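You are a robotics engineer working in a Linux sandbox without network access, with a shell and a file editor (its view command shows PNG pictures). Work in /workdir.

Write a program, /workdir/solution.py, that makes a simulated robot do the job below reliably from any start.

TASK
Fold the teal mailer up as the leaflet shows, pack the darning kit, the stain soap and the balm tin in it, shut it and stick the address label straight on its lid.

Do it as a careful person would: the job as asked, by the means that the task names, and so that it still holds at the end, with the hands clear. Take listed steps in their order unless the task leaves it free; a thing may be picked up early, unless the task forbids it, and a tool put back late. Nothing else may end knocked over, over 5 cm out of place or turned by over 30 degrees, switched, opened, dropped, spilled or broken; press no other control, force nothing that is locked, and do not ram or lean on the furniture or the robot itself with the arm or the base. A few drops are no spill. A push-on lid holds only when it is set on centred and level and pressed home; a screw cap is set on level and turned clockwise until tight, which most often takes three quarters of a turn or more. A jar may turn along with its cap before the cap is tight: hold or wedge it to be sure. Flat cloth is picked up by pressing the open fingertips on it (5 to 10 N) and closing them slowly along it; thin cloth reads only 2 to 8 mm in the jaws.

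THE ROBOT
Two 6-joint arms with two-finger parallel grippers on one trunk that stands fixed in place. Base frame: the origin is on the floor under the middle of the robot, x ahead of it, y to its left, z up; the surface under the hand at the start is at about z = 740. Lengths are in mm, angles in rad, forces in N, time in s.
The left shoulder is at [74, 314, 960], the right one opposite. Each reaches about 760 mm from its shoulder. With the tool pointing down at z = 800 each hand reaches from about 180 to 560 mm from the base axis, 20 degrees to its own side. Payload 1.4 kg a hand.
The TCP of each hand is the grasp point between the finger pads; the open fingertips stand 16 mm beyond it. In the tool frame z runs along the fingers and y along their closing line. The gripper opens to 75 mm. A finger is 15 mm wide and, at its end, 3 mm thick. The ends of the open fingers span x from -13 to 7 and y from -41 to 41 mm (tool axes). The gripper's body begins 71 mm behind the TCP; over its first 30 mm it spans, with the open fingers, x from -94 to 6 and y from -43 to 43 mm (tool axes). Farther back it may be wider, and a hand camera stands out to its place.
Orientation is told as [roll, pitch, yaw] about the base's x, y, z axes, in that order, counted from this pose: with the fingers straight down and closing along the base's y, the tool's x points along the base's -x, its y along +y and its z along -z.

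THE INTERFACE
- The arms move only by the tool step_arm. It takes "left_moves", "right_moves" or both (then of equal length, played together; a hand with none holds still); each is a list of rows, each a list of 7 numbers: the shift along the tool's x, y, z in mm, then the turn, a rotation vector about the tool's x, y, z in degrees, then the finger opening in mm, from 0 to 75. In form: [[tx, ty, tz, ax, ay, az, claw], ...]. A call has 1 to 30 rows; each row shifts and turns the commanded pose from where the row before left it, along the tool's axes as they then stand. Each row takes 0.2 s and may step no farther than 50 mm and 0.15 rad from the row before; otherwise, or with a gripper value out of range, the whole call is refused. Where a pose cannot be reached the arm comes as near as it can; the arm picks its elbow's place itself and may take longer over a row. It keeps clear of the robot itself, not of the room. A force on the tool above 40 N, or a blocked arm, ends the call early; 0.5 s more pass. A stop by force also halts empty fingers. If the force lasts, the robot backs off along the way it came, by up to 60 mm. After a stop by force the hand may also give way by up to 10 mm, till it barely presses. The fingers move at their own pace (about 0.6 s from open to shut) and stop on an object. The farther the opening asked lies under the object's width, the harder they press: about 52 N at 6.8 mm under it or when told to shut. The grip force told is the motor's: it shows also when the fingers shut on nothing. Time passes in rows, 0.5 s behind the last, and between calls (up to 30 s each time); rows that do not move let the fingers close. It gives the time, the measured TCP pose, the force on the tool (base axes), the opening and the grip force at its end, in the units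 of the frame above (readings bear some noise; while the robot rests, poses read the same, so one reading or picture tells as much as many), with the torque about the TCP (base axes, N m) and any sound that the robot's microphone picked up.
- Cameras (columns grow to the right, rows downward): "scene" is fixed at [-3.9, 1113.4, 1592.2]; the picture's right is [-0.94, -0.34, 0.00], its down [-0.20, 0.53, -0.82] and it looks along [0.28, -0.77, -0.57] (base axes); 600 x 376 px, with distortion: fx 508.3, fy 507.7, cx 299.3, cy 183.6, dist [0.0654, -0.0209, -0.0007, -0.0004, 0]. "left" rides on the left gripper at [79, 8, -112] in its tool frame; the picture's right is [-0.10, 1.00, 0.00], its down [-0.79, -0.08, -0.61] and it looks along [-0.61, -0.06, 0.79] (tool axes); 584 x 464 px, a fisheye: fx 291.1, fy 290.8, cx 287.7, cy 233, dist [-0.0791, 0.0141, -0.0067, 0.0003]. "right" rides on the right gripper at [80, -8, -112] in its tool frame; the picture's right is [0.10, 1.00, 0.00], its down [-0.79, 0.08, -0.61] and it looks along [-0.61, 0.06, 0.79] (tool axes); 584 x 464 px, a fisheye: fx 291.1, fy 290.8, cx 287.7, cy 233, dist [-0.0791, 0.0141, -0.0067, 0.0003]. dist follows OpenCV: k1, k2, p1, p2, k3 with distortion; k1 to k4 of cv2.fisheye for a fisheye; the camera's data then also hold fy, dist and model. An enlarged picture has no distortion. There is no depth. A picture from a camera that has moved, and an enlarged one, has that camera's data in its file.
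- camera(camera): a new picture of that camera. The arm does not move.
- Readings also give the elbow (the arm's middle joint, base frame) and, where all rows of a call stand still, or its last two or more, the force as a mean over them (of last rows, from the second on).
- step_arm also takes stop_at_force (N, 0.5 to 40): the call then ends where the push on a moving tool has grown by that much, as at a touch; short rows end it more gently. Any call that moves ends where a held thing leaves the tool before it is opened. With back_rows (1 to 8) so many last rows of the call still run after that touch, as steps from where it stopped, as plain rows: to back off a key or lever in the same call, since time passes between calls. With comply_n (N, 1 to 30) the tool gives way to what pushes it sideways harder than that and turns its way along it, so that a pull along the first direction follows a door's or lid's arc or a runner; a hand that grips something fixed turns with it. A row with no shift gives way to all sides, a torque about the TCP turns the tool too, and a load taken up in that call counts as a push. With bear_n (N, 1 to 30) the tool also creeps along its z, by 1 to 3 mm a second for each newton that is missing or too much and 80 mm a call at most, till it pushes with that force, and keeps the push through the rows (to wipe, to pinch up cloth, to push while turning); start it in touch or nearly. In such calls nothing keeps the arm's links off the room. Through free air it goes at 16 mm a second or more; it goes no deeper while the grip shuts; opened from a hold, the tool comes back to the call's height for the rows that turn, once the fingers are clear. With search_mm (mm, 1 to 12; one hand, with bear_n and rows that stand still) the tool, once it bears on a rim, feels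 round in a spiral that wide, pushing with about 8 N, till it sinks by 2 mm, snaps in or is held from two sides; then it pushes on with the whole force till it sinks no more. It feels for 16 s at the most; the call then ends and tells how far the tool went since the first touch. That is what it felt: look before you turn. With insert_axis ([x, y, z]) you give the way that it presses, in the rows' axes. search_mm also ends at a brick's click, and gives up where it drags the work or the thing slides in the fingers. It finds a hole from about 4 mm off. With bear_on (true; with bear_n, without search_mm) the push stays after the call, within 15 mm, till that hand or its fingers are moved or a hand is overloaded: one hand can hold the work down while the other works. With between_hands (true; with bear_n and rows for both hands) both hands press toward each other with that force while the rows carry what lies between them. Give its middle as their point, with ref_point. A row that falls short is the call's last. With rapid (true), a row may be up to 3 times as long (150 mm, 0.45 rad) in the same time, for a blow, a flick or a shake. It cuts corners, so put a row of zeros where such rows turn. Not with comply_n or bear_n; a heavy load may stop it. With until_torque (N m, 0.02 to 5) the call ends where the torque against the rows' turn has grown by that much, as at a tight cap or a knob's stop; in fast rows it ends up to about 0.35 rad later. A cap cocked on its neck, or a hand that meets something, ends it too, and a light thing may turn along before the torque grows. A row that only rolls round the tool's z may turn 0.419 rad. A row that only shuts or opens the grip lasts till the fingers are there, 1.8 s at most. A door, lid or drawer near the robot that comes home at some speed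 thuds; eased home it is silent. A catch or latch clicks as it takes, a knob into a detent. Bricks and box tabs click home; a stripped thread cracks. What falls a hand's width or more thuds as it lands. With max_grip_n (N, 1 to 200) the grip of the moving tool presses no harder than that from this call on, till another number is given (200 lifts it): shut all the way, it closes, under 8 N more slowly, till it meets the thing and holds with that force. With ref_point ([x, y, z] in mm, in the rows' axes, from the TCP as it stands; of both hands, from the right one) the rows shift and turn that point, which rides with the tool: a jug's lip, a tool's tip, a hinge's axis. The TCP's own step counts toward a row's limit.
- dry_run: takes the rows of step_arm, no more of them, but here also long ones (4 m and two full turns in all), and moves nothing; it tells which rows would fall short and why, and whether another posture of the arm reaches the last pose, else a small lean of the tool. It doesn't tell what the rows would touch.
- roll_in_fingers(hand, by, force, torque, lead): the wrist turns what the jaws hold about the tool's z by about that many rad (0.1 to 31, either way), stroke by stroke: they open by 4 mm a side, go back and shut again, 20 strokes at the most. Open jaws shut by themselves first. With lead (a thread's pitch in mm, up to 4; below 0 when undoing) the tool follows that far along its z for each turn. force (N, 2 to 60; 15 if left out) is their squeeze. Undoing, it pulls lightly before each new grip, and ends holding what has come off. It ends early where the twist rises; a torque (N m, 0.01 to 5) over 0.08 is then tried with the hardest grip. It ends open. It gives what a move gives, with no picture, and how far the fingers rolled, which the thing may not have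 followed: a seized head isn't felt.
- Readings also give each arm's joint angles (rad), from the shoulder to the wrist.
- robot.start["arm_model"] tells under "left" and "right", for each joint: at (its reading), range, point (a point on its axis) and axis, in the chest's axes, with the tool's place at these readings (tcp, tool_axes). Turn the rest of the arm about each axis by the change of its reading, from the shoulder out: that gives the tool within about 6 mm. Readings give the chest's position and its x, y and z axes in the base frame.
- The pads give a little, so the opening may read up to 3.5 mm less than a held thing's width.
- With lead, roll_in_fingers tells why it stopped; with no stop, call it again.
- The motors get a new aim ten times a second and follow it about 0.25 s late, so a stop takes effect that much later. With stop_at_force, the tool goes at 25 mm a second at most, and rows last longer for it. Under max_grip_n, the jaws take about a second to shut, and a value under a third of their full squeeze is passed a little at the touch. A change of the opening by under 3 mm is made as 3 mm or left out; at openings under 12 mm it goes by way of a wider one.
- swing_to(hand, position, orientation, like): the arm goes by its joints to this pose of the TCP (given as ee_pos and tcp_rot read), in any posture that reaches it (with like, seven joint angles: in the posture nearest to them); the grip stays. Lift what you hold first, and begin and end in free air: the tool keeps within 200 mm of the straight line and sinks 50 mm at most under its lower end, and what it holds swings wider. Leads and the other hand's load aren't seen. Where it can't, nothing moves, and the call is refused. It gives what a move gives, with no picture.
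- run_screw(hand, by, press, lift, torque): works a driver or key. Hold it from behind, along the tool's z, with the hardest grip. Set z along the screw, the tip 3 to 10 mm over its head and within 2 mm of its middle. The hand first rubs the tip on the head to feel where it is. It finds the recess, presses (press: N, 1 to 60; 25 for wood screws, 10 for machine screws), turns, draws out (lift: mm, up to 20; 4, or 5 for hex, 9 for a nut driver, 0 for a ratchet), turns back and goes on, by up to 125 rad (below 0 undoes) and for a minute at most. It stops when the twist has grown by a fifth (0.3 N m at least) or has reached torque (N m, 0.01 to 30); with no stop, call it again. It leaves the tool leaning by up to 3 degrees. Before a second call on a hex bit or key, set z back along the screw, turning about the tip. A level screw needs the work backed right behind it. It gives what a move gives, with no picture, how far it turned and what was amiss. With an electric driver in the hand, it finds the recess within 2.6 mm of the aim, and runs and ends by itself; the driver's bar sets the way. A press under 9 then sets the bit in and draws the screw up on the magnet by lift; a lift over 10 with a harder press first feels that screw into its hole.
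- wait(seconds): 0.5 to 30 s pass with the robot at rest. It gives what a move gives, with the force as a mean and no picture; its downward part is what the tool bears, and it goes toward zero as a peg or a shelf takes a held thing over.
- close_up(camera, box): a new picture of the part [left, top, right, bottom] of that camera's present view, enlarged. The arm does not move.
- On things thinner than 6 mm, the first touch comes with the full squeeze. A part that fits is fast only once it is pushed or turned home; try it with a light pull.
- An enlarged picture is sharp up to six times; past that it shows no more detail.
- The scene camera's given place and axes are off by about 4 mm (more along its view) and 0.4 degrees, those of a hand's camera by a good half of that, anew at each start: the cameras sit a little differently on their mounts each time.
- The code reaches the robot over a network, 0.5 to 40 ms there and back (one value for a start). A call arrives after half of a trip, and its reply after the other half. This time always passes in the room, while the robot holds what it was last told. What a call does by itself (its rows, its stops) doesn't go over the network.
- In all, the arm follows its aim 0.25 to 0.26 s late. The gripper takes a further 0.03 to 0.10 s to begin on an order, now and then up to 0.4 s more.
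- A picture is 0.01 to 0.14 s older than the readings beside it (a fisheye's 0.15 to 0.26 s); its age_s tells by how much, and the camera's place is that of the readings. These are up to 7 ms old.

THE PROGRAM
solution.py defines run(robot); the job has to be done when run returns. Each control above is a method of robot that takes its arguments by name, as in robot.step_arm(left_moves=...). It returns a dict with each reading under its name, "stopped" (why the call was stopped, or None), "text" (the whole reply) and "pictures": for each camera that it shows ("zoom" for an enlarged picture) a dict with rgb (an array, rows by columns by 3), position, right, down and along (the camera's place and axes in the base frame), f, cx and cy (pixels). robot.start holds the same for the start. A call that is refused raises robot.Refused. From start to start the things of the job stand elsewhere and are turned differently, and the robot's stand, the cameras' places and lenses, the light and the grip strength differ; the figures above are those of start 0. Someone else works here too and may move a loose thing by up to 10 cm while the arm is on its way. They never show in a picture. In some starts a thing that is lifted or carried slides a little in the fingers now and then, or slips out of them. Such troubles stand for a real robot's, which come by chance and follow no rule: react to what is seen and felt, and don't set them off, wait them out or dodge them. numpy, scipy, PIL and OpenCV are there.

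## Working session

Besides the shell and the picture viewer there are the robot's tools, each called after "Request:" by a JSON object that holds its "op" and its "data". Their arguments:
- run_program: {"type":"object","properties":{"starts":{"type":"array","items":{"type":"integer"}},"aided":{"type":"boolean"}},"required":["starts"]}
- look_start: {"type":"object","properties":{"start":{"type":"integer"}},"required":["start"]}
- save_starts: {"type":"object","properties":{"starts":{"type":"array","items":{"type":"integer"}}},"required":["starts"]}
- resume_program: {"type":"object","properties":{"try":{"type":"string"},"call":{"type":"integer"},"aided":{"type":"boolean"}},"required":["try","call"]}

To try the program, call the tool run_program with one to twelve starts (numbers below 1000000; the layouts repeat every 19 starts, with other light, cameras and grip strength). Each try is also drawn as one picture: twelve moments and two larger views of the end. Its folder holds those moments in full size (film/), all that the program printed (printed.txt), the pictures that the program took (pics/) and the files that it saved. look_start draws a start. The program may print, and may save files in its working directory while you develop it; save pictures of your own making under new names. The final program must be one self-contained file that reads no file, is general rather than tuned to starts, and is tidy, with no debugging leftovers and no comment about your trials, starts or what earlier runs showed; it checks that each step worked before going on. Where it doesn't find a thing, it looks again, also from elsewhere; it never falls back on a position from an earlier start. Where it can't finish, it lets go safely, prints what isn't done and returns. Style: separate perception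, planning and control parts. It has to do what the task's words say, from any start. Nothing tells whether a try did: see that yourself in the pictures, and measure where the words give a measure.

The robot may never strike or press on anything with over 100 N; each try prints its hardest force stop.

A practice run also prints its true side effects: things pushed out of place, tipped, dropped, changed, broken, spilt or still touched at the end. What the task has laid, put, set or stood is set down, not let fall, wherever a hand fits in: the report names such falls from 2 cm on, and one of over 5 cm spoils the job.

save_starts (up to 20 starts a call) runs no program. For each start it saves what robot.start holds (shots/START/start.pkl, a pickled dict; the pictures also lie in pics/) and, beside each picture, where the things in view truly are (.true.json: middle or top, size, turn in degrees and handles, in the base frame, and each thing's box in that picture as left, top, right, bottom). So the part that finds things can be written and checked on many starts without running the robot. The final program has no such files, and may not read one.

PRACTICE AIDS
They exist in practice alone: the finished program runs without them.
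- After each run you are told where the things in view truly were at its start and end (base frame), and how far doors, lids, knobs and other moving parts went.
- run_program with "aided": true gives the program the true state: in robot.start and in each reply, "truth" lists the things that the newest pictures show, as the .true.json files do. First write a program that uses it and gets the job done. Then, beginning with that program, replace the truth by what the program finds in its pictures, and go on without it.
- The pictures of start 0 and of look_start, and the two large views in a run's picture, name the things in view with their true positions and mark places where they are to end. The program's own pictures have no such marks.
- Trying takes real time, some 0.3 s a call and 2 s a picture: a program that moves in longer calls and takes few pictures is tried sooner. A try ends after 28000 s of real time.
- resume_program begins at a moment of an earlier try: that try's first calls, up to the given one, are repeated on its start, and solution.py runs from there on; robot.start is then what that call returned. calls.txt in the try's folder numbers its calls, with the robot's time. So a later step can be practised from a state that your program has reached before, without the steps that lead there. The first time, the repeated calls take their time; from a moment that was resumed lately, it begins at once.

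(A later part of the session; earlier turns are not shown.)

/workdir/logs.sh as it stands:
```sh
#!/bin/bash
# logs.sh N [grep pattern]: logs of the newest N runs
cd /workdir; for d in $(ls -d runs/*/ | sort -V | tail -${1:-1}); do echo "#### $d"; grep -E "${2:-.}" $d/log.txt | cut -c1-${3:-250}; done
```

View /workdir/v/a.png

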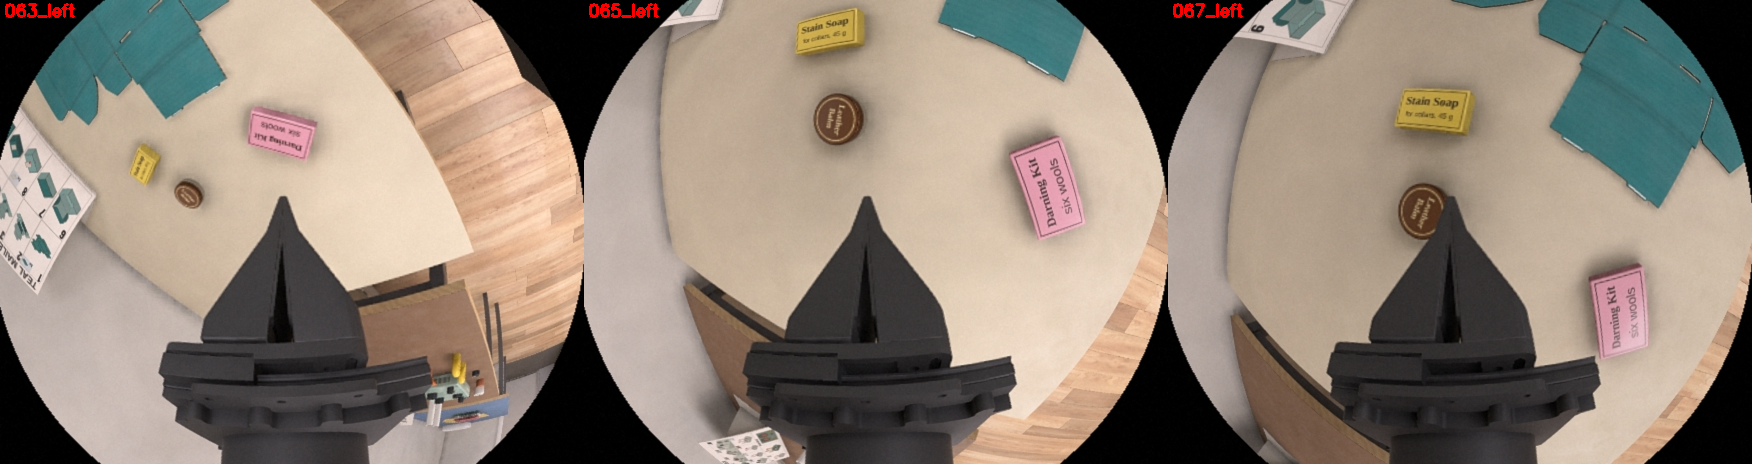

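```bash
cd /workdir && python3 build.py dev
```

```text
2347 lines
```

Request:
{"op": "run_program", "data": {"starts": [9], "aided": true}}

```text
start 9: the program ran to its end; ended at 191 s after 99 calls; force stops 0; side effects: care parcel lid is still touched; care parcel left dust is still touched; picture: runs/088_start9/film.png
truly, at the start (base frame, mm): teal mailer middle [436.0, 37.0, 741.0], turned -104.0 degrees; darning kit middle [434.0, 381.0, 748.0], turned -53.0 degrees; teal mailer inside top [440.0, 36.0, 743.0], turned -104.0 degrees; stain soap middle [655.0, 276.0, 748.0], turned -172.0 degrees; balm tin middle [629.0, 367.0, 748.0], turned 85.0 degrees; address label middle [432.0, -355.0, 815.0], turned -90.0 degrees; teal mailer left front ear middle [373.0, 185.0, 741.0], turned to -0.0 degrees (shut 90.0, open 0.0); label feeder middle [470.0, -354.0, 777.0], turned -90.0 degrees; teal mailer left wall top middle [478.0, 207.0, 741.0], turned to 0.0 degrees (shut 90.0, open 0.0); teal mailer left inner wall middle [486.0, 243.0, 741.0], turned to 0.0 degrees (shut 90.0, open 0.0); teal mailer left outer wall middle [469.0, 171.0, 741.0], turned to 0.0 degrees (shut 90.0, open 0.0); teal mailer front wall middle [341.0, 60.0, 741.0], turned to 0.0 degrees (shut 90.0, open 0.0); teal mailer right inner wall middle [385.0, -168.0, 741.0], turned to 0.0 degrees (shut 90.0, open 0.0); teal mailer left back ear middle [560.0, 139.0, 741.0], turned to 0.0 degrees (shut 90.0, open 0.0); teal mailer right wall top middle [394.0, -133.0, 741.0], turned to 0.0 degrees (shut 90.0, open 0.0); teal mailer right front ear middle [311.0, -65.0, 741.0], turned to -0.0 degrees (shut 90.0, open 0.0)
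truly, at the end (base frame, mm): teal mailer middle [313.0, 23.0, 745.0], turned -110.0 degrees; darning kit middle [434.0, 381.0, 748.0], turned -53.0 degrees; teal mailer inside top [317.0, 21.0, 746.0], turned -110.0 degrees; stain soap middle [655.0, 276.0, 748.0], turned -172.0 degrees; balm tin middle [629.0, 367.0, 748.0], turned 85.0 degrees; address label middle [432.0, -355.0, 815.0], turned -90.0 degrees; teal mailer left lid wing middle [410.0, 115.0, 819.0], turned to -1.5 degrees (shut 90.0, open 0.0); teal mailer left back ear middle [439.0, 115.0, 763.0], turned to 1.2 degrees (shut 90.0, open 0.0); teal mailer left outer wall middle [359.0, 152.0, 741.0], turned to 1.8 degrees (shut 90.0, open 0.0); teal mailer lid middle [371.0, 5.0, 822.0], turned to 107.5 degrees (shut 90.0, open 0.0); teal mailer left wall top middle [372.0, 187.0, 742.0], turned to 1.3 degrees (shut 90.0, open 0.0); teal mailer back wall middle [398.0, -7.0, 768.0], turned to 42.3 degrees (shut 90.0, open 0.0); teal mailer tuck flap middle [296.0, 33.0, 868.0], turned to 0.0 degrees (shut 90.0, open 0.0); teal mailer left inner wall middle [384.0, 222.0, 743.0], turned to 0.3 degrees (shut 90.0, open 0.0); teal mailer left front ear middle [265.0, 176.0, 740.0], turned to -0.8 degrees (shut 90.0, open 0.0); teal mailer right lid wing middle [331.0, -106.0, 826.0], turned to -0.0 degrees (shut 90.0, open 0.0)
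truly, parts that move: teal mailer left front ear turns from 90 (shut) to 0 (open) degrees: -0 at the start, -0.8 to -0 on the way, -0.8 at the end; teal mailer left wall top turns from 90 (shut) to 0 (open) degrees: 0 at the start, 0 to 1.3 on the way, 1.3 at the end; teal mailer left inner wall turns from 90 (shut) to 0 (open) degrees: 0 at the start, 0 to 0.3 on the way, 0.3 at the end; teal mailer left outer wall turns from 90 (shut) to 0 (open) degrees: 0 at the start, -0.2 to 2.4 on the way, 1.8 at the end; teal mailer front wall turns from 90 (shut) to 0 (open) degrees: 0 at the start, 0 to 0 on the way, -0 at the end; teal mailer right inner wall turns from 90 (shut) to 0 (open) degrees: 0 at the start, 0 to 0.7 on the way, 0.7 at the end; teal mailer left back ear turns from 90 (shut) to 0 (open) degrees: 0 at the start, 0 to 1.2 on the way, 1.2 at the end; teal mailer right wall top turns from 90 (shut) to 0 (open) degrees: 0 at the start, 0 to 0.9 on the way, 0.9 at the end
```

```bash
cd /workdir && ./logs.sh 1
```

```text
#### runs/088_start9/
== 0 survey call 0 t=0 TRUE 436,37,-14 t0 
calib 21 worst [0.8 0.9 1.5] gauge [ 4.3 -1.7  0.5] -0
far 142 label [-2.6  2.8 -0.5] -0 | [0.5 2.8 0. ] 0 | [-1.1 -4.7  0. ] 78 | [-1.9  2.9  0. ] -1
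== 1 make_room call 53 t=90 TRUE 440,34,-14 t0 
  places scoop 332,10,13 back 425,5,-20 front 397,11,32 left 400,10,-6 right 397,67,12 pack 400,100,-10 tuck 428,88,-10 shut 402,0,0
== 2 drag_blank call 53 t=90 TRUE 440,34,-14 t0 
  fit1 c56 v1 sup 0.95 n203 err [ 0.9 -0.2  0.4] -0  14<inspect:1746<drag_blank:1842<_run
  fit2 c59 v1 sup 0.93 n131 err [-1.   0.1 -0.5] -0  14<approach:1757<drag_blank:1850<_ru
  fit3 c65 v1 sup 0.95 n192 err [ 0.4  0.7 -0.7] 0  14<inspect:1746<drag_blank:1842<_run
== 3 grip_lid call 64 t=113 TRUE 339,8,12 t0 
  fit4 c68 v1 sup 0.92 n122 err [ 0.2  1.7 -1.2] 0  14<approach:1757<scoop:1861<grip_lid
   weak c77 v1 sup 0.77 [1.2 1.5 0.4]
   weak c79 v2 sup 0.70 [0.7 1.  0.2]
   weak c79 v2 sup 0.71 [0.6 0.8 0.2]
  fit5 c81 v3 sup 0.82 n372 err [ 0.8  1.9 -6.3] -0 B15~1/-0 L-12~1/-0 lw6~1/4 14<inspect:1746<grip_lid:1878<_run_c
== 4 crease_back_wall call 87 t=158 TRUE 338,-5,11 t0 B80 L10 lw5
   weak c90 v1 sup 0.56 [2.4 6.6 0.3]
   weak c90 v1 sup 0.58 [1.2 3.1 0.3]
   weak c92 v2 sup 0.34 [0.6 1.6 0.3]
   weak c92 v2 sup 0.41 [1.1 2.8 0.3]
   weak c94 v3 sup 0.40 [0.6 1.5 0.2]
   weak c94 v3 sup 0.43 [0.8 1.8 0.2]
   weak c96 v4 sup 0.37 [0.9 2.3 0.2]
   weak c96 v4 sup 0.39 [0.6 1.4 0.2]
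FAIL Trouble('the mailer does not look as it should') [('crease_back_wall', 1899), ('inspect', 1747)] call 96 TRUE 317,21,-20 t2 B42 L107 lo2
```

```bash
cd /workdir; ls -la exp; wc -l exp/*
```

```text
total 376
drwxr-xr-x  3 agent agent   4096 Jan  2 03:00 .
drwxr-xr-x 10 agent agent   4096 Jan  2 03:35 ..
drwxr-xr-x  2 agent agent   4096 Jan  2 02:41 __pycache__
-rw-r--r--  1 agent agent 245507 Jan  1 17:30 cal.pkl
-rw-r--r--  1 agent agent    849 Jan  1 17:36 calib.pkl
-rw-r--r--  1 agent agent  12625 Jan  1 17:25 calposes.pkl
-rw-r--r--  1 agent agent   5870 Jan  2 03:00 clear.py
-rw-r--r--  1 agent agent   1042 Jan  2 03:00 dl.py
-rw-r--r--  1 agent agent   1418 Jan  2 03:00 gen.py
-rw-r--r--  1 agent agent   1025 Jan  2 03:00 mkcal.py
-rw-r--r--  1 agent agent    384 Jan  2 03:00 off.py
-rw-r--r--  1 agent agent   9306 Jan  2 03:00 sc.py
-rw-r--r--  1 agent agent   4750 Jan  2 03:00 sh.py
-rw-r--r--  1 agent agent   8575 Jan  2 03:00 sk.py
-rw-r--r--  1 agent agent  19679 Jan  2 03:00 sl.py
-rw-r--r--  1 agent agent   2204 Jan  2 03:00 sm.py
-rw-r--r--  1 agent agent  11375 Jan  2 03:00 st.py
-rw-r--r--  1 agent agent   2254 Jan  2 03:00 x0.py
-rw-r--r--  1 agent agent   5846 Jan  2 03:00 x1.py
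      0 exp/__pycache__
   2665 exp/cal.pkl
      3 exp/calib.pkl
    132 exp/calposes.pkl
    109 exp/clear.py
     26 exp/dl.py
     27 exp/gen.py
     19 exp/mkcal.py
      9 exp/off.py
    117 exp/sc.py
     58 exp/sh.py
    106 exp/sk.py
    258 exp/sl.py
     32 exp/sm.py
    162 exp/st.py
     41 exp/x0.py
     99 exp/x1.py
   3863 totalwc: exp/__pycache__: Is a directory
```

View /workdir/runs/088_start9/film.png

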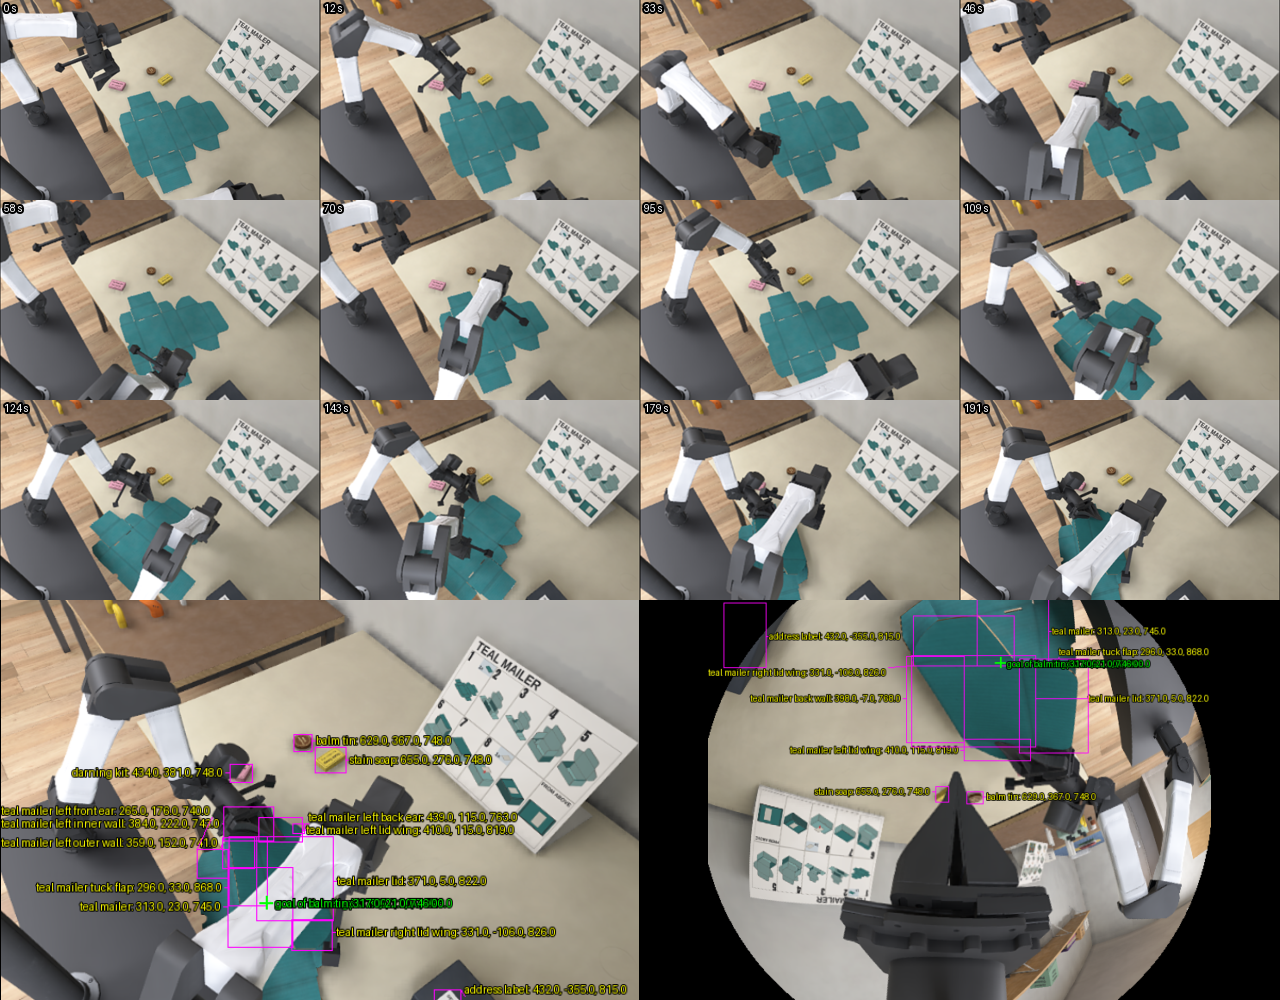

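```bash
cd /workdir && cat exp/sk.py | cut -c1-260; grep -n "def \(raise\|lidgrip\|overfold\|s_\)" exp/st.py
```

```text
from sh import *
def k_back(x,G=pose((425,5,740),rot(EZ,-20)),end=154,force=24,hold_s=12):
    x.goal=G; x.go('left',[Way(lidgrip(G,125,132).T,push=(0,0,0)),lidgrip(G,141,148),Way(push=(0,0,-3))],speed=60,turn=20,rest=2); x.say('over','left',G)
    look(x,(0,0,60)); M=x.M(); R=lean(3,12,215); x.fold(back=138,lid=8)
    def p(B,off=0,r=56): return tipat(M,apply(hinge((64,0,1.5),EY,-B),(64+r,-40,-off)),R)
    x.go('right',[Way(tip(M,(40,-170,130),R),0),p(138,50),p(138,6)],rest=1); x.say('above','right',M); x.fold()
    for B,f in ((141,8),(146,16),(150,22),(end,force)):
        x.move(right=Way(p(B),push=M[:3,:3]@vec(-.25,0,-1)*f),left=Way(lidgrip(M,B,min(B+4,155)).T,push=(0,0,-2)),speed=50,rest=3); x.say('back %d'%f,'right',M)
    for i in range(3):
        x.take(x.robot.wait(seconds=hold_s/3)); x.say('held','right',M)
    look(x,(0,0,60))
    x.go('right',[Way(p(146),push=(0,0,0)),p(138,10),p(138,50),tip(M,(40,-170,130),R)],rest=1); x.say('off','left',M)
    x.goal=G=pose((405,10,740),rot(EZ,25)); x.go('left',[Way(lidgrip(M,125,130).T,push=(0,0,0)),lidgrip(G,102,104)],rest=2,speed=80,turn=25); x.say('up','left',G); mark(x,'back done')
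def centre(x,n):
    r=[t['centre'] for t in x.truth if SHORT.get(t['name'][12:],t['name'][12:])==n]
    return np.array(r[0],float) if r else None
def k_front(x,G=pose((400,10,740),rot(EZ,33)),B=88,G2=pose((400,10,740),rot(EZ,-6))):
    def Tp(G,t): return G@hinge((112,0,0),EY,t)
    x.goal=G
    x.move(left=[lidgrip(G,B+4,B+4)]+[lidgrip(Tp(G,t),b,b) for t,b in ((10,80),(26,74))],rest=2,speed=80,turn=20); x.say('tipped','left',G); look(x,(0,0,60))
    Mt=Tp(G,26); tilt=26
    if not FAKE:
        t=[t for t in x.truth if t['name']=='teal mailer'][0]; Mt=pose(t['centre'],rot(EZ,t['yaw']+90)@rot(EY,t['tilt']))@pose((0,0,-1.5)); tilt=t['tilt']
        G=pose(apply(Mt,(112,0,0))*(1,1,0)+(0,0,740),rot(EZ,t['yaw']+90))@pose((-112,0,0))
    x.goal=Mt; x.fold(back=B,left_back_ear=-44,right_back_ear=-44)
    to(x,right=fgrip(Mt,0,30,50-tilt,75,90,Y=-66).T)
    x.go('right',[fgrip(Mt,0,30,50-tilt,75,70,Y=-66),fgrip(Mt,0,30,50-tilt,Y=-66)],rest=1); x.fold(); x.goal=G
    x.go('right',fgrip(Mt,0,30,50-tilt,0,Y=-66),rest=2); x.say('pinch','right',G)
    S=((16,40),(7,65),(0,88)); G1=pose((400,10,740),rot(EZ,33))
    x.move(right=[fgrip(Tp(G,t),F,30,Y=-66) for t,F in S]+[Way(push=(0,0,-8))],left=[hold(Tp(G1,t),B-t/2) for t,F in S]+[hold(G1,B,4)],rest=2,turn=25)
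    x.say('down','right',G); look(x,(0,0,60)); mark(x,'front 88')
    A=x['left'].aim; x.go('left',[Way(push=(0,0,0)),Way(opening=50),A@pose((0,0,-100))])
    x.goal=G=G2; x.go('left',Way(tip(G,(0,280,170),lean(10,-30,150)),0))
    x.go('right',[Way(G@wallgrip(90,r=30,Y=-66),push=(0,0,-2)),Way(push=(0,0,-14))],speed=60,turn=20,rest=2); x.say('hold','right',G); look(x,(0,0,40),200); mark(x,'held')
def k_backear(x,h,hold=8,end=170):
    M=x.M(); x.fold(back=92,front=90,**{h+' back ear':-44})
    def e(a,**k): return M@mirror(h,backear(a,52,28,0,15,**k))
    def p(X,Y,z): return M@mirror(h,tipat(np.eye(4),(X,Y,z),rot(EX,-52)@rot(EY,-15)@NAT))
    x.go(h,[Way(p(60,230,60),0),p(138,190,25),p(135,135,12)],rest=1); x.say('behind',h,M); x.fold()
    for P in ([p(100,138,12),p(72,143,12)],[e(15,z=12)],[e(35,z=12)],[e(a) for a in (50,75,100)],[e(a) for a in (125,145,end)]):
        x.go(h,P,speed=70,rest=2); x.say('back ear',h,M)
    x.take(x.robot.wait(seconds=hold))
    x.go(h,[e(135),e(110),e(85),e(70,off=15),e(70,rho=60,off=70,z=70)],speed=100,rest=2); look(x,(0,0,40),200); mark(x,'back ear')
def k_home(x,h,X=-5):
    M=x.M()
    def p(z,Y=98): return M@mirror(h,tipat(np.eye(4),(X,Y,z),rot(EY,-25)@NAT))
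    x.go(h,[Way(p(95),40),Way(opening=0),p(78)],rest=1); x.say('over',h,M)
    for f in (3,6,10,15,20):
        x.go(h,Way(p(70),push=(0,0,-f)),speed=40,rest=2); x.say('press %d'%f,h,M); print('   ',sounds(x))
    print(x.reply['text'][-400:]); print(list(x.reply))
    x.go(h,[Way(push=(0,0,0)),p(110),p(130,180)],rest=2); look(x,(0,side(h)*80,50),120); mark(x,'home')
def dgrip(h,X=-15,z=35,fw=25,out=0): return mirror(h,tipat(np.eye(4),(X,99.5,z),rot(EY,-fw)@NAT))@pose((0,0,-out))
def k_swap(x,G=pose((400,62,740),rot(EZ,8))):
    M=x.M(); x.fold(back=90,front=88,left_outer=90,left_top=90,left_inner=90,left_front_ear=90,left_back_ear=90,right_back_ear=-35)
    x.go('left',[Way(M@dgrip('left',z=100),40),M@dgrip('left')],rest=1); x.go('left',Way(opening=0),rest=2); x.say('pinch','left',M)
    A=x['right'].aim; x.go('right',[Way(push=(0,0,0)),Way(opening=40),A@pose((0,0,-80)),shifted(A@pose((0,0,-80)),(20,-90,30))],rest=1); x.say('free','left',M)
    x.goal=G; x.fold(); x.go('left',[Way(G@dgrip('left'),push=(0,0,-2)),Way(push=(0,0,-14))],speed=60,turn=20,rest=2); x.say('hold','left',G); look(x,(0,0,40),200); mark(x,'swapped')
def k_roll(x,h,X=-20,rr=57):
    look(x,(0,side(h)*80,60),200); M=x.M()
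    def r(o,i,t,w,f=0,**k): return fway(M,h,o,i,t,w,f,**{'X':X,'fw':22,**k})
    for P in ([r(34,0,42,0,r=95,fw=15),r(36,0,42,0,r=45,fw=15),r(55,0,36,0,2,r=45,fw=20),r(75,0,25,0,2,r=48),r(92,0,15,0,2,r=50),r(90,30,12,0,4,r=52),r(90,65,8,0,4,r=52)],[r(90,75,0,72,4,r=53,off=2)],[r(90,100,-3,72,4,r=54,off=1),r(90,130,-3,60,3,r=rr-1,off=0)
        x.go(h,P,speed=70,rest=2); x.say('roll',h,M)
    G=M@dgrip(h,X,69.5-rr+4,22)
    x.go(h,Way(G,0,(0,0,0)),rest=3); x.say('pinch',h,M); print(sounds(x))
    for i in range(3):
        if x[h].width<10: break
        x.go(h,[Way(opening=x[h].width+5),Way(opening=0)],rest=3); x.say('again',h,M); print(sounds(x))
    x.take(x.robot.wait(seconds=4)); x.say('wait',h,M)
    x.go(h,Way(opening=30),rest=3); x.say('open',h,M); print(sounds(x)); mark(x,'rolled')
def k_home(x,h,X=-5):
    M=x.M()
    def p(z,Y=98): return M@mirror(h,tipat(np.eye(4),(X,Y,z),rot(EY,-25)@NAT))
    x.go(h,[p(95),Way(opening=0),p(78)],rest=1); x.say('over',h,M)
    for f in (3,10,18):
        x.go(h,Way(p(70),push=(0,0,-f)),speed=40,rest=2); x.say('press %d'%f,h,M); print('   ',sounds(x))
    x.go(h,[Way(push=(0,0,0)),p(110),p(130,180)],rest=2); look(x,(0,0,50),200); mark(x,'home')
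def k_roll(x,h,X=-20):
    look(x,(0,side(h)*80,60),200); M=x.M()
    def r(o,i,t,w,f=0,**k): return fway(M,h,o,i,t,w,f,**{'X':X,'fw':22,**k})
    for P in ([r(34,0,42,0,r=95,fw=15),r(36,0,42,0,r=42,fw=15),r(55,0,36,20,2,r=42,fw=20),r(75,0,25,50,2,r=44),r(92,0,15,75,2,r=45),r(92,30,8,75,4,r=45),r(92,65,0,75,4,r=45)],[r(92,100,-7,75,4,r=45,off=1)],[r(91,130,-7,66,3,r=48,off=0)],[r(90,156,-3,36,2,r=52,
        x.go(h,P,speed=70,rest=2); x.say('roll',h,M)
    x.go(h,[Way(M@dgrip(h,X,19,22)@pose((0,-side(h)*6,0)),24,(0,0,0)),Way(M@dgrip(h,X,14,22)@pose((0,-side(h)*4,0)),22)],speed=50,rest=2); x.say('low',h,M)
    x.go(h,Way(M@dgrip(h,X,16,22),0),rest=3); x.say('pinch',h,M); print(sounds(x))
    for i in range(3):
        if x[h].width<10: break
        x.go(h,[Way(opening=x[h].width+5),Way(opening=0)],rest=3); x.say('again',h,M); print(sounds(x))
    x.take(x.robot.wait(seconds=4)); x.say('wait',h,M)
    x.go(h,Way(opening=30),rest=3); x.say('open',h,M); print(sounds(x)); mark(x,'rolled')
def k_roll(x,h,X=-20):
    look(x,(0,side(h)*80,60),200); M=x.M()
    def r(o,i,t,w,f=0,**k): return fway(M,h,o,i,t,w,f,**{'X':X,'fw':22,**k})
    x.go(h,[r(34,0,42,0,r=95,fw=15),r(36,0,42,0,r=42,fw=15),r(55,0,36,20,2,r=42,fw=20),r(75,0,25,50,2,r=44),r(92,0,15,75,2,r=45),r(92,30,8,75,4,r=45),r(92,65,0,75,4,r=45),r(92,100,-7,75,4,r=45,off=1),r(91,130,-7,66,3,r=48,off=0),r(90,156,-3,36,2,r=48,off=0)],s
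    x.go(h,Way(M@dgrip(h,X,32,22)@pose((0,-side(h)*3,0)),0,(0,0,0)),rest=3); x.say('pinch',h,M); print(sounds(x))
    for i in range(5):
        if x[h].width<10: break
        x.go(h,[Way(opening=x[h].width+7),M@dgrip(h,X,15,22)@pose((0,-side(h)*2,0))],rest=1); x.say('lower',h,M)
        x.go(h,Way(opening=0),rest=3); x.say('again',h,M); print(sounds(x))
    x.take(x.robot.wait(seconds=4)); x.say('wait',h,M); x.wall=side(h)*apply(inv(M)@x[h].pose,(0,0,10))[1]; x.Mw=M@pose((0,side(h)*(x.wall-99.5),0))
    x.go(h,Way(opening=30),rest=3); x.say('open',h,M); print(sounds(x)); mark(x,'rolled')
def k_home(x,h,X=-5):
    M=x.Mw
    def p(z,Y=96.5,yaw=90): return M@mirror(h,tipat(np.eye(4),(X,Y,z),rot(EY,-15)@rot(EZ,yaw)@NAT))
    x.go(h,[M@dgrip(h,-20,92,22),Way(p(90),0),p(79)],rest=1); x.say('over',h,M)
    for f in (3,10,18):
        x.go(h,Way(p(70),push=(0,0,-f)),speed=40,rest=2); x.say('press %d'%f,h,M); print('   ',sounds(x))
    x.go(h,[Way(push=(0,0,0)),p(110),p(130,220,0)],rest=2); look(x,(0,0,50),200); mark(x,'home')
32:def s_wing(x,G=pose((350,10,740),rot(EZ,12))):
35:def s_press(x):
39:def lidgrip(M,B,phi,opening=0,out=0,b=33):
43:def s_back(x,G=pose((435,15,740),rot(EZ,-8))):
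54:def s_front(x,G=pose((400,10,740),rot(EZ,33))):
60:def s_front2(x,G=pose((400,10,740),rot(EZ,33))):
73:def s_hold(x,G=pose((395,0,740),rot(EZ,-5))):
79:def s_ears(x,h='left',end=150):
89:def s_scoop(x,h='left',X0=-10):
92:def s_roll(x,h='left',X0=-10):
100:def s_present(x,h='left',X0=-10,tilt=9,pivot=159):
110:def s_over(x,G=pose((415,45,740),rot(EZ,4))):
121:def s_ears2(x,h='right',end=165,F=78):
148:def s_both(x,grip=12):
154:def s_pull(x,h='right'):
```

```bash
cd /workdir && sed -n 60,162p exp/st.py | cut -c1-260
```

```text
def s_front2(x,G=pose((400,10,740),rot(EZ,33))):
    x.go('right',[fgrip(G@hinge((64,0,0),EY,t),F) for t,F in ((20,40),(8,65),(0,85))]+[Way(push=(0,0,-4))],rest=2,turn=25); x.say('down','right',G)
    look(x,(0,0,60)); M=x.M(); RP=lean(10,-12,90); x.fold(back=75,front=85)
    x.go('left',[Way(tip(M,(120,260,170),RP),0),tip(M,(10,230,170),RP),tip(M,(10,90,80),RP)])
    press(x,'left',M,(22,70),RP,18); x.say('press','left',M); mark(x,'front 85'); x.fold()
    def w(F,r=50): return Way(fgrip(M,F,r,85-F).T@pose((0,side*15,0)),30)
    side=np.sign(fgrip(M,90).T[:3,1]@M[:3,0])
    x.go('right',[Way(push=(0,0,0)),w(85,32),w(90),w(110),w(130),w(145)],speed=70,rest=2); x.say('front','right',M)
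    x.go('right',Way(push=M[:3,:3]@vec(3,0,-4)),rest=2); x.say('front','right',M); look(x,(0,0,60))
    x.take(x.robot.wait(seconds=30)); x.say('held','right',M)
    x.go('right',[Way(push=(0,0,0))]+[w(a) for a in (120,100,82)]+[w(82,100)],speed=100,rest=2); mark(x,'front done'); look(x,(0,0,60))

from gen import wallgrip,ear,flap,roll,mirror
def s_hold(x,G=pose((395,0,740),rot(EZ,-5))):
    M=x.M(); F=85 if FAKE else ang(x,'F')
    x.go('left',[Way(push=(0,0,0)),tip(M,(10,90,80),lean(10,-12,90)),tip(M,(0,300,170),lean(10,-12,90))])
    g=inv(M@hinge((-64,0,1.5),EY,F))@x['right'].aim; x.goal=G
    x.go('right',[Way(G@hinge((-64,0,1.5),EY,91)@g,push=(0,0,-2)),Way(push=(0,0,-12))],speed=60,turn=20,rest=2); x.say('hold','right',G)
    look(x,(0,80,40),200); mark(x,'held')
def s_ears(x,h='left',end=150):
    M=x.M(); x.fold(back=70,front=90)
    for s,R,name in ((-1,lean(10,-35,150),'front'),(1,lean(5,-50,90),'back')):
        def e(a,**k): return M@mirror(h,ear(s,a,R,**k))
        x.go(h,[Way(e(-30,rho=110,z=70),0),e(-38,rho=75,z=25),e(-45,rho=52)],rest=1); x.say(name,h,M); x.fold()
        for A in ((-10,20,50),(75,100),(125,end)):
            x.go(h,[e(a) for a in A],speed=70,rest=2); x.say('%s %d'%(name,A[-1]),h,M)
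        look(x,(0,80,40),200); x.take(x.robot.wait(seconds=15)); x.say('held',h,M)
        x.go(h,[e(120),e(90),e(65),e(65,rho=60,off=40,z=60),e(60,rho=60,off=130,z=120)],speed=100,rest=2); mark(x,name+' ear')
    look(x,(0,80,40),200)
def s_scoop(x,h='left',X0=-10):
    M=x.M(); E=M@pose((X0-6,side(h)*243,0))
    scoop(x,h,E,lambda t:x.say(t,h,M)); mark(x,'flap scooped')
def s_roll(x,h='left',X0=-10):
    M=x.M()
    def r(o,i,t,w,rr=40,tw=10): return Way(M@mirror(h,roll(o,i,t,w,X0,rr,tw)),w)
    for P in ([r(20,0,55,75),r(45,0,40,60)],[r(70,0,28,50),r(90,0,15,40)],[r(92,30,20,40),r(92,60,22,40)],[r(92,90,20,30,45)],[r(92,120,10,0,45)],[r(92,150,-3,0,45)],[r(90,185,-8,0,45)]):
        x.go(h,P,speed=70,rest=2); x.say('roll',h,M); print('   ',x.reply['text'].split('sound')[-1][:80] if 'sound' in x.reply['text'] else '')
        look(x,(0,80,60),160)
    mark(x,'rolled')
def other(h): return 'left' if h=='right' else 'right'
def s_present(x,h='left',X0=-10,tilt=9,pivot=159):
    M=x.M(); o=other(h); A=x[o].aim; s=side(h)
    def u(Y,z): return Way(M@mirror(h,tip(np.eye(4),(X0,Y,z),rot(EZ,15)@rot(EX,-55)@rot(EY,-10)@tool_axes((0,0,-1),(-1,0,0)),(0,37.5,16))),75)
    x.go(h,[u(290,50),u(265,14)])
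    x.go(o,[Way(push=(0,0,0)),M@hinge((0,-s*pivot,0),EX,s*tilt)@inv(M)@A],rest=2,turn=15); x.say('rolled',o,M); look(x,(0,120,40),200); print('height',cz(x,h[0]+'i'))
    x.go(h,u(200,12),rest=1,speed=80); x.say('under',h,M)
    x.go(o,[A,Way(push=(0,0,-14))],rest=1,turn=15); x.say('back',o,M); mark(x,'presented')

from gen import backear,frontpush,bothears,NAT
RPRESS=lean(18,-27,190)
def s_over(x,G=pose((415,45,740),rot(EZ,4))):
    M=x.M(); F=85 if FAKE else ang(x,'F')
    x.go('left',[Way(push=(0,0,0)),tip(M,(10,90,80),lean(10,-12,90)),tip(M,(0,260,170),lean(10,-12,120))])
    g=inv(M@hinge((-64,0,1.5),EY,F))@x['right'].aim; x.goal=G
    x.go('right',[Way(G@hinge((-64,0,1.5),EY,88)@g,push=(0,0,-2))],speed=60,turn=20,rest=2); x.say('hold','right',G)
    look(x,(0,0,40),200); M=x.M(); x.fold(back=70,front=88)
    x.go('left',[tip(M,(0,140,130),RPRESS),tip(M,(10,50,70),RPRESS)]); press(x,'left',M,(18,38),RPRESS,26); x.say('press','left',M); x.fold(); M=x.M()
    def w(F,**k): return Way(M@frontpush(F,28,-48,15,**k),24)
    x.go('right',[Way(opening=24,push=(0,0,0)),w(88,r=40),w(100),w(120),w(140),w(152)],speed=70,rest=2); x.say('front','right',M)
    x.take(x.robot.wait(seconds=15)); x.say('held','right',M)
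    x.go('right',[w(a) for a in (120,100,80)]+[w(76,r=110)],speed=100,rest=2); look(x,(0,0,40),200); mark(x,'front done')
def s_ears2(x,h='right',end=165,F=78):
    M=x.M()
    for name in ('front','back'):
        if name=='front':
            def e(a,**k): return M@mirror(h,ear(-1,a,lean(10,-40,160),**k))
            A0=[e(-45,rho=90,z=90),e(-45,rho=75,z=30),e(-45,rho=54)]
        else:
            def e(a,**k): return M@mirror(h,backear(a,52,28,0,15,**k))
            A0=[e(30,rho=120,z=60),e(-18,rho=100,z=25),e(-32,rho=52)]
        x.fold(back=68,front=F)
        x.go(h,[Way(A0[0],0)]+A0[1:],rest=1); x.say(name,h,M); x.fold()
        for A in ((-10,20,50,75,100),(125,145,end)):
            x.go(h,[e(a) for a in A],speed=70,rest=2); x.say('%s %d'%(name,A[-1]),h,M)
        look(x,(0,0,40),200); x.take(x.robot.wait(seconds=15)); x.say('held',h,M)
        x.go(h,[e(135),e(110),e(85),e(70,off=15),e(70,rho=60,off=70,z=70)],speed=100,rest=2); mark(x,name+' ear')
    look(x,(0,0,40),200)
def sweep(x,h,name,M,end=170,hold=15):
    if name=='front':
        def e(a,**k): return M@mirror(h,ear(-1,a,lean(10,-40,160),**k))
        A0=[e(-45,rho=90,z=90),e(-45,rho=75,z=30),e(-45,rho=54)]
    else:
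        def e(a,**k): return M@mirror(h,backear(a,52,28,0,15,**k))
        A0=[e(30,rho=120,z=60),e(-18,rho=100,z=25),e(-32,rho=52)]
    x.go(h,[Way(A0[0],0)]+A0[1:],rest=1); x.fold()
    x.go(h,[e(a) for a in (-10,20,50,75,100,125,145,end)],speed=70,rest=2); x.say(name+' ear',h,M)
    x.take(x.robot.wait(seconds=hold))
    x.go(h,[e(135),e(110),e(85),e(70,off=15),e(70,rho=60,off=70,z=70)],speed=100,rest=2); look(x,(0,0,40),200); mark(x,name+' ear')
def s_both(x,grip=12):
    M=x.M(); h='left'; x.fold(back=70,front=90)
    x.go(h,[Way(M@bothears(28,110,-25,125),60),M@bothears(28,60,-10,108),M@bothears(28,7,2,106)],rest=1); x.say('straddle',h,M); x.fold()
    x.go(h,Way(M@bothears(28,7,2,101),0),rest=6,max_grip_n=grip); x.say('pinch',h,M); print('grip',x.reply['left_grasp_force'])
    x.go(h,Way(push=(0,0,-15)),rest=2); x.say('down',h,M); look(x,(0,60,40),160); mark(x,'both')
    A=x['right'].aim; x.go('right',[Way(push=(0,0,0)),Way(opening=40),A@pose((0,0,-70)),M@pose((-30,-150,0))@inv(M)@A@pose((0,0,-70))],rest=2); x.say('free',h,M); mark(x,'let go')
def s_pull(x,h='right'):
    M=x.M(); x.fold(back=70,front=90); sweep(x,h,'back',M); M=x.M(); B=70 if FAKE else ang(x,'B')
    def g(B,out=0,Y=102): return M@hinge((64,0,1.5),EY,90-B)@mirror(h,bothears(42,22,28,Y))@pose((0,0,-out))
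    x.go(h,[Way(g(B,70,115),60),g(B,0,106)],rest=1); x.go(h,Way(g(B),0),rest=2); x.say('ear pinched',h,M)
    x.go(h,[g(80),g(92)],rest=2,speed=50); x.say('pull',h,M)
    for f in (8,16):
        x.go(h,Way(push=M[:3,:3]@vec(-.45,0,-.9)*f),rest=2); x.say('pull %d'%f,h,M)
    x.go(other(h),Way(),rest=4,max_grip_n=200); x.say('squeeze',other(h),M); look(x,(0,0,40),200)
    x.go(h,[Way(push=(0,0,0)),Way(opening=50),g(90,80,115)],rest=2); mark(x,'pulled')
```

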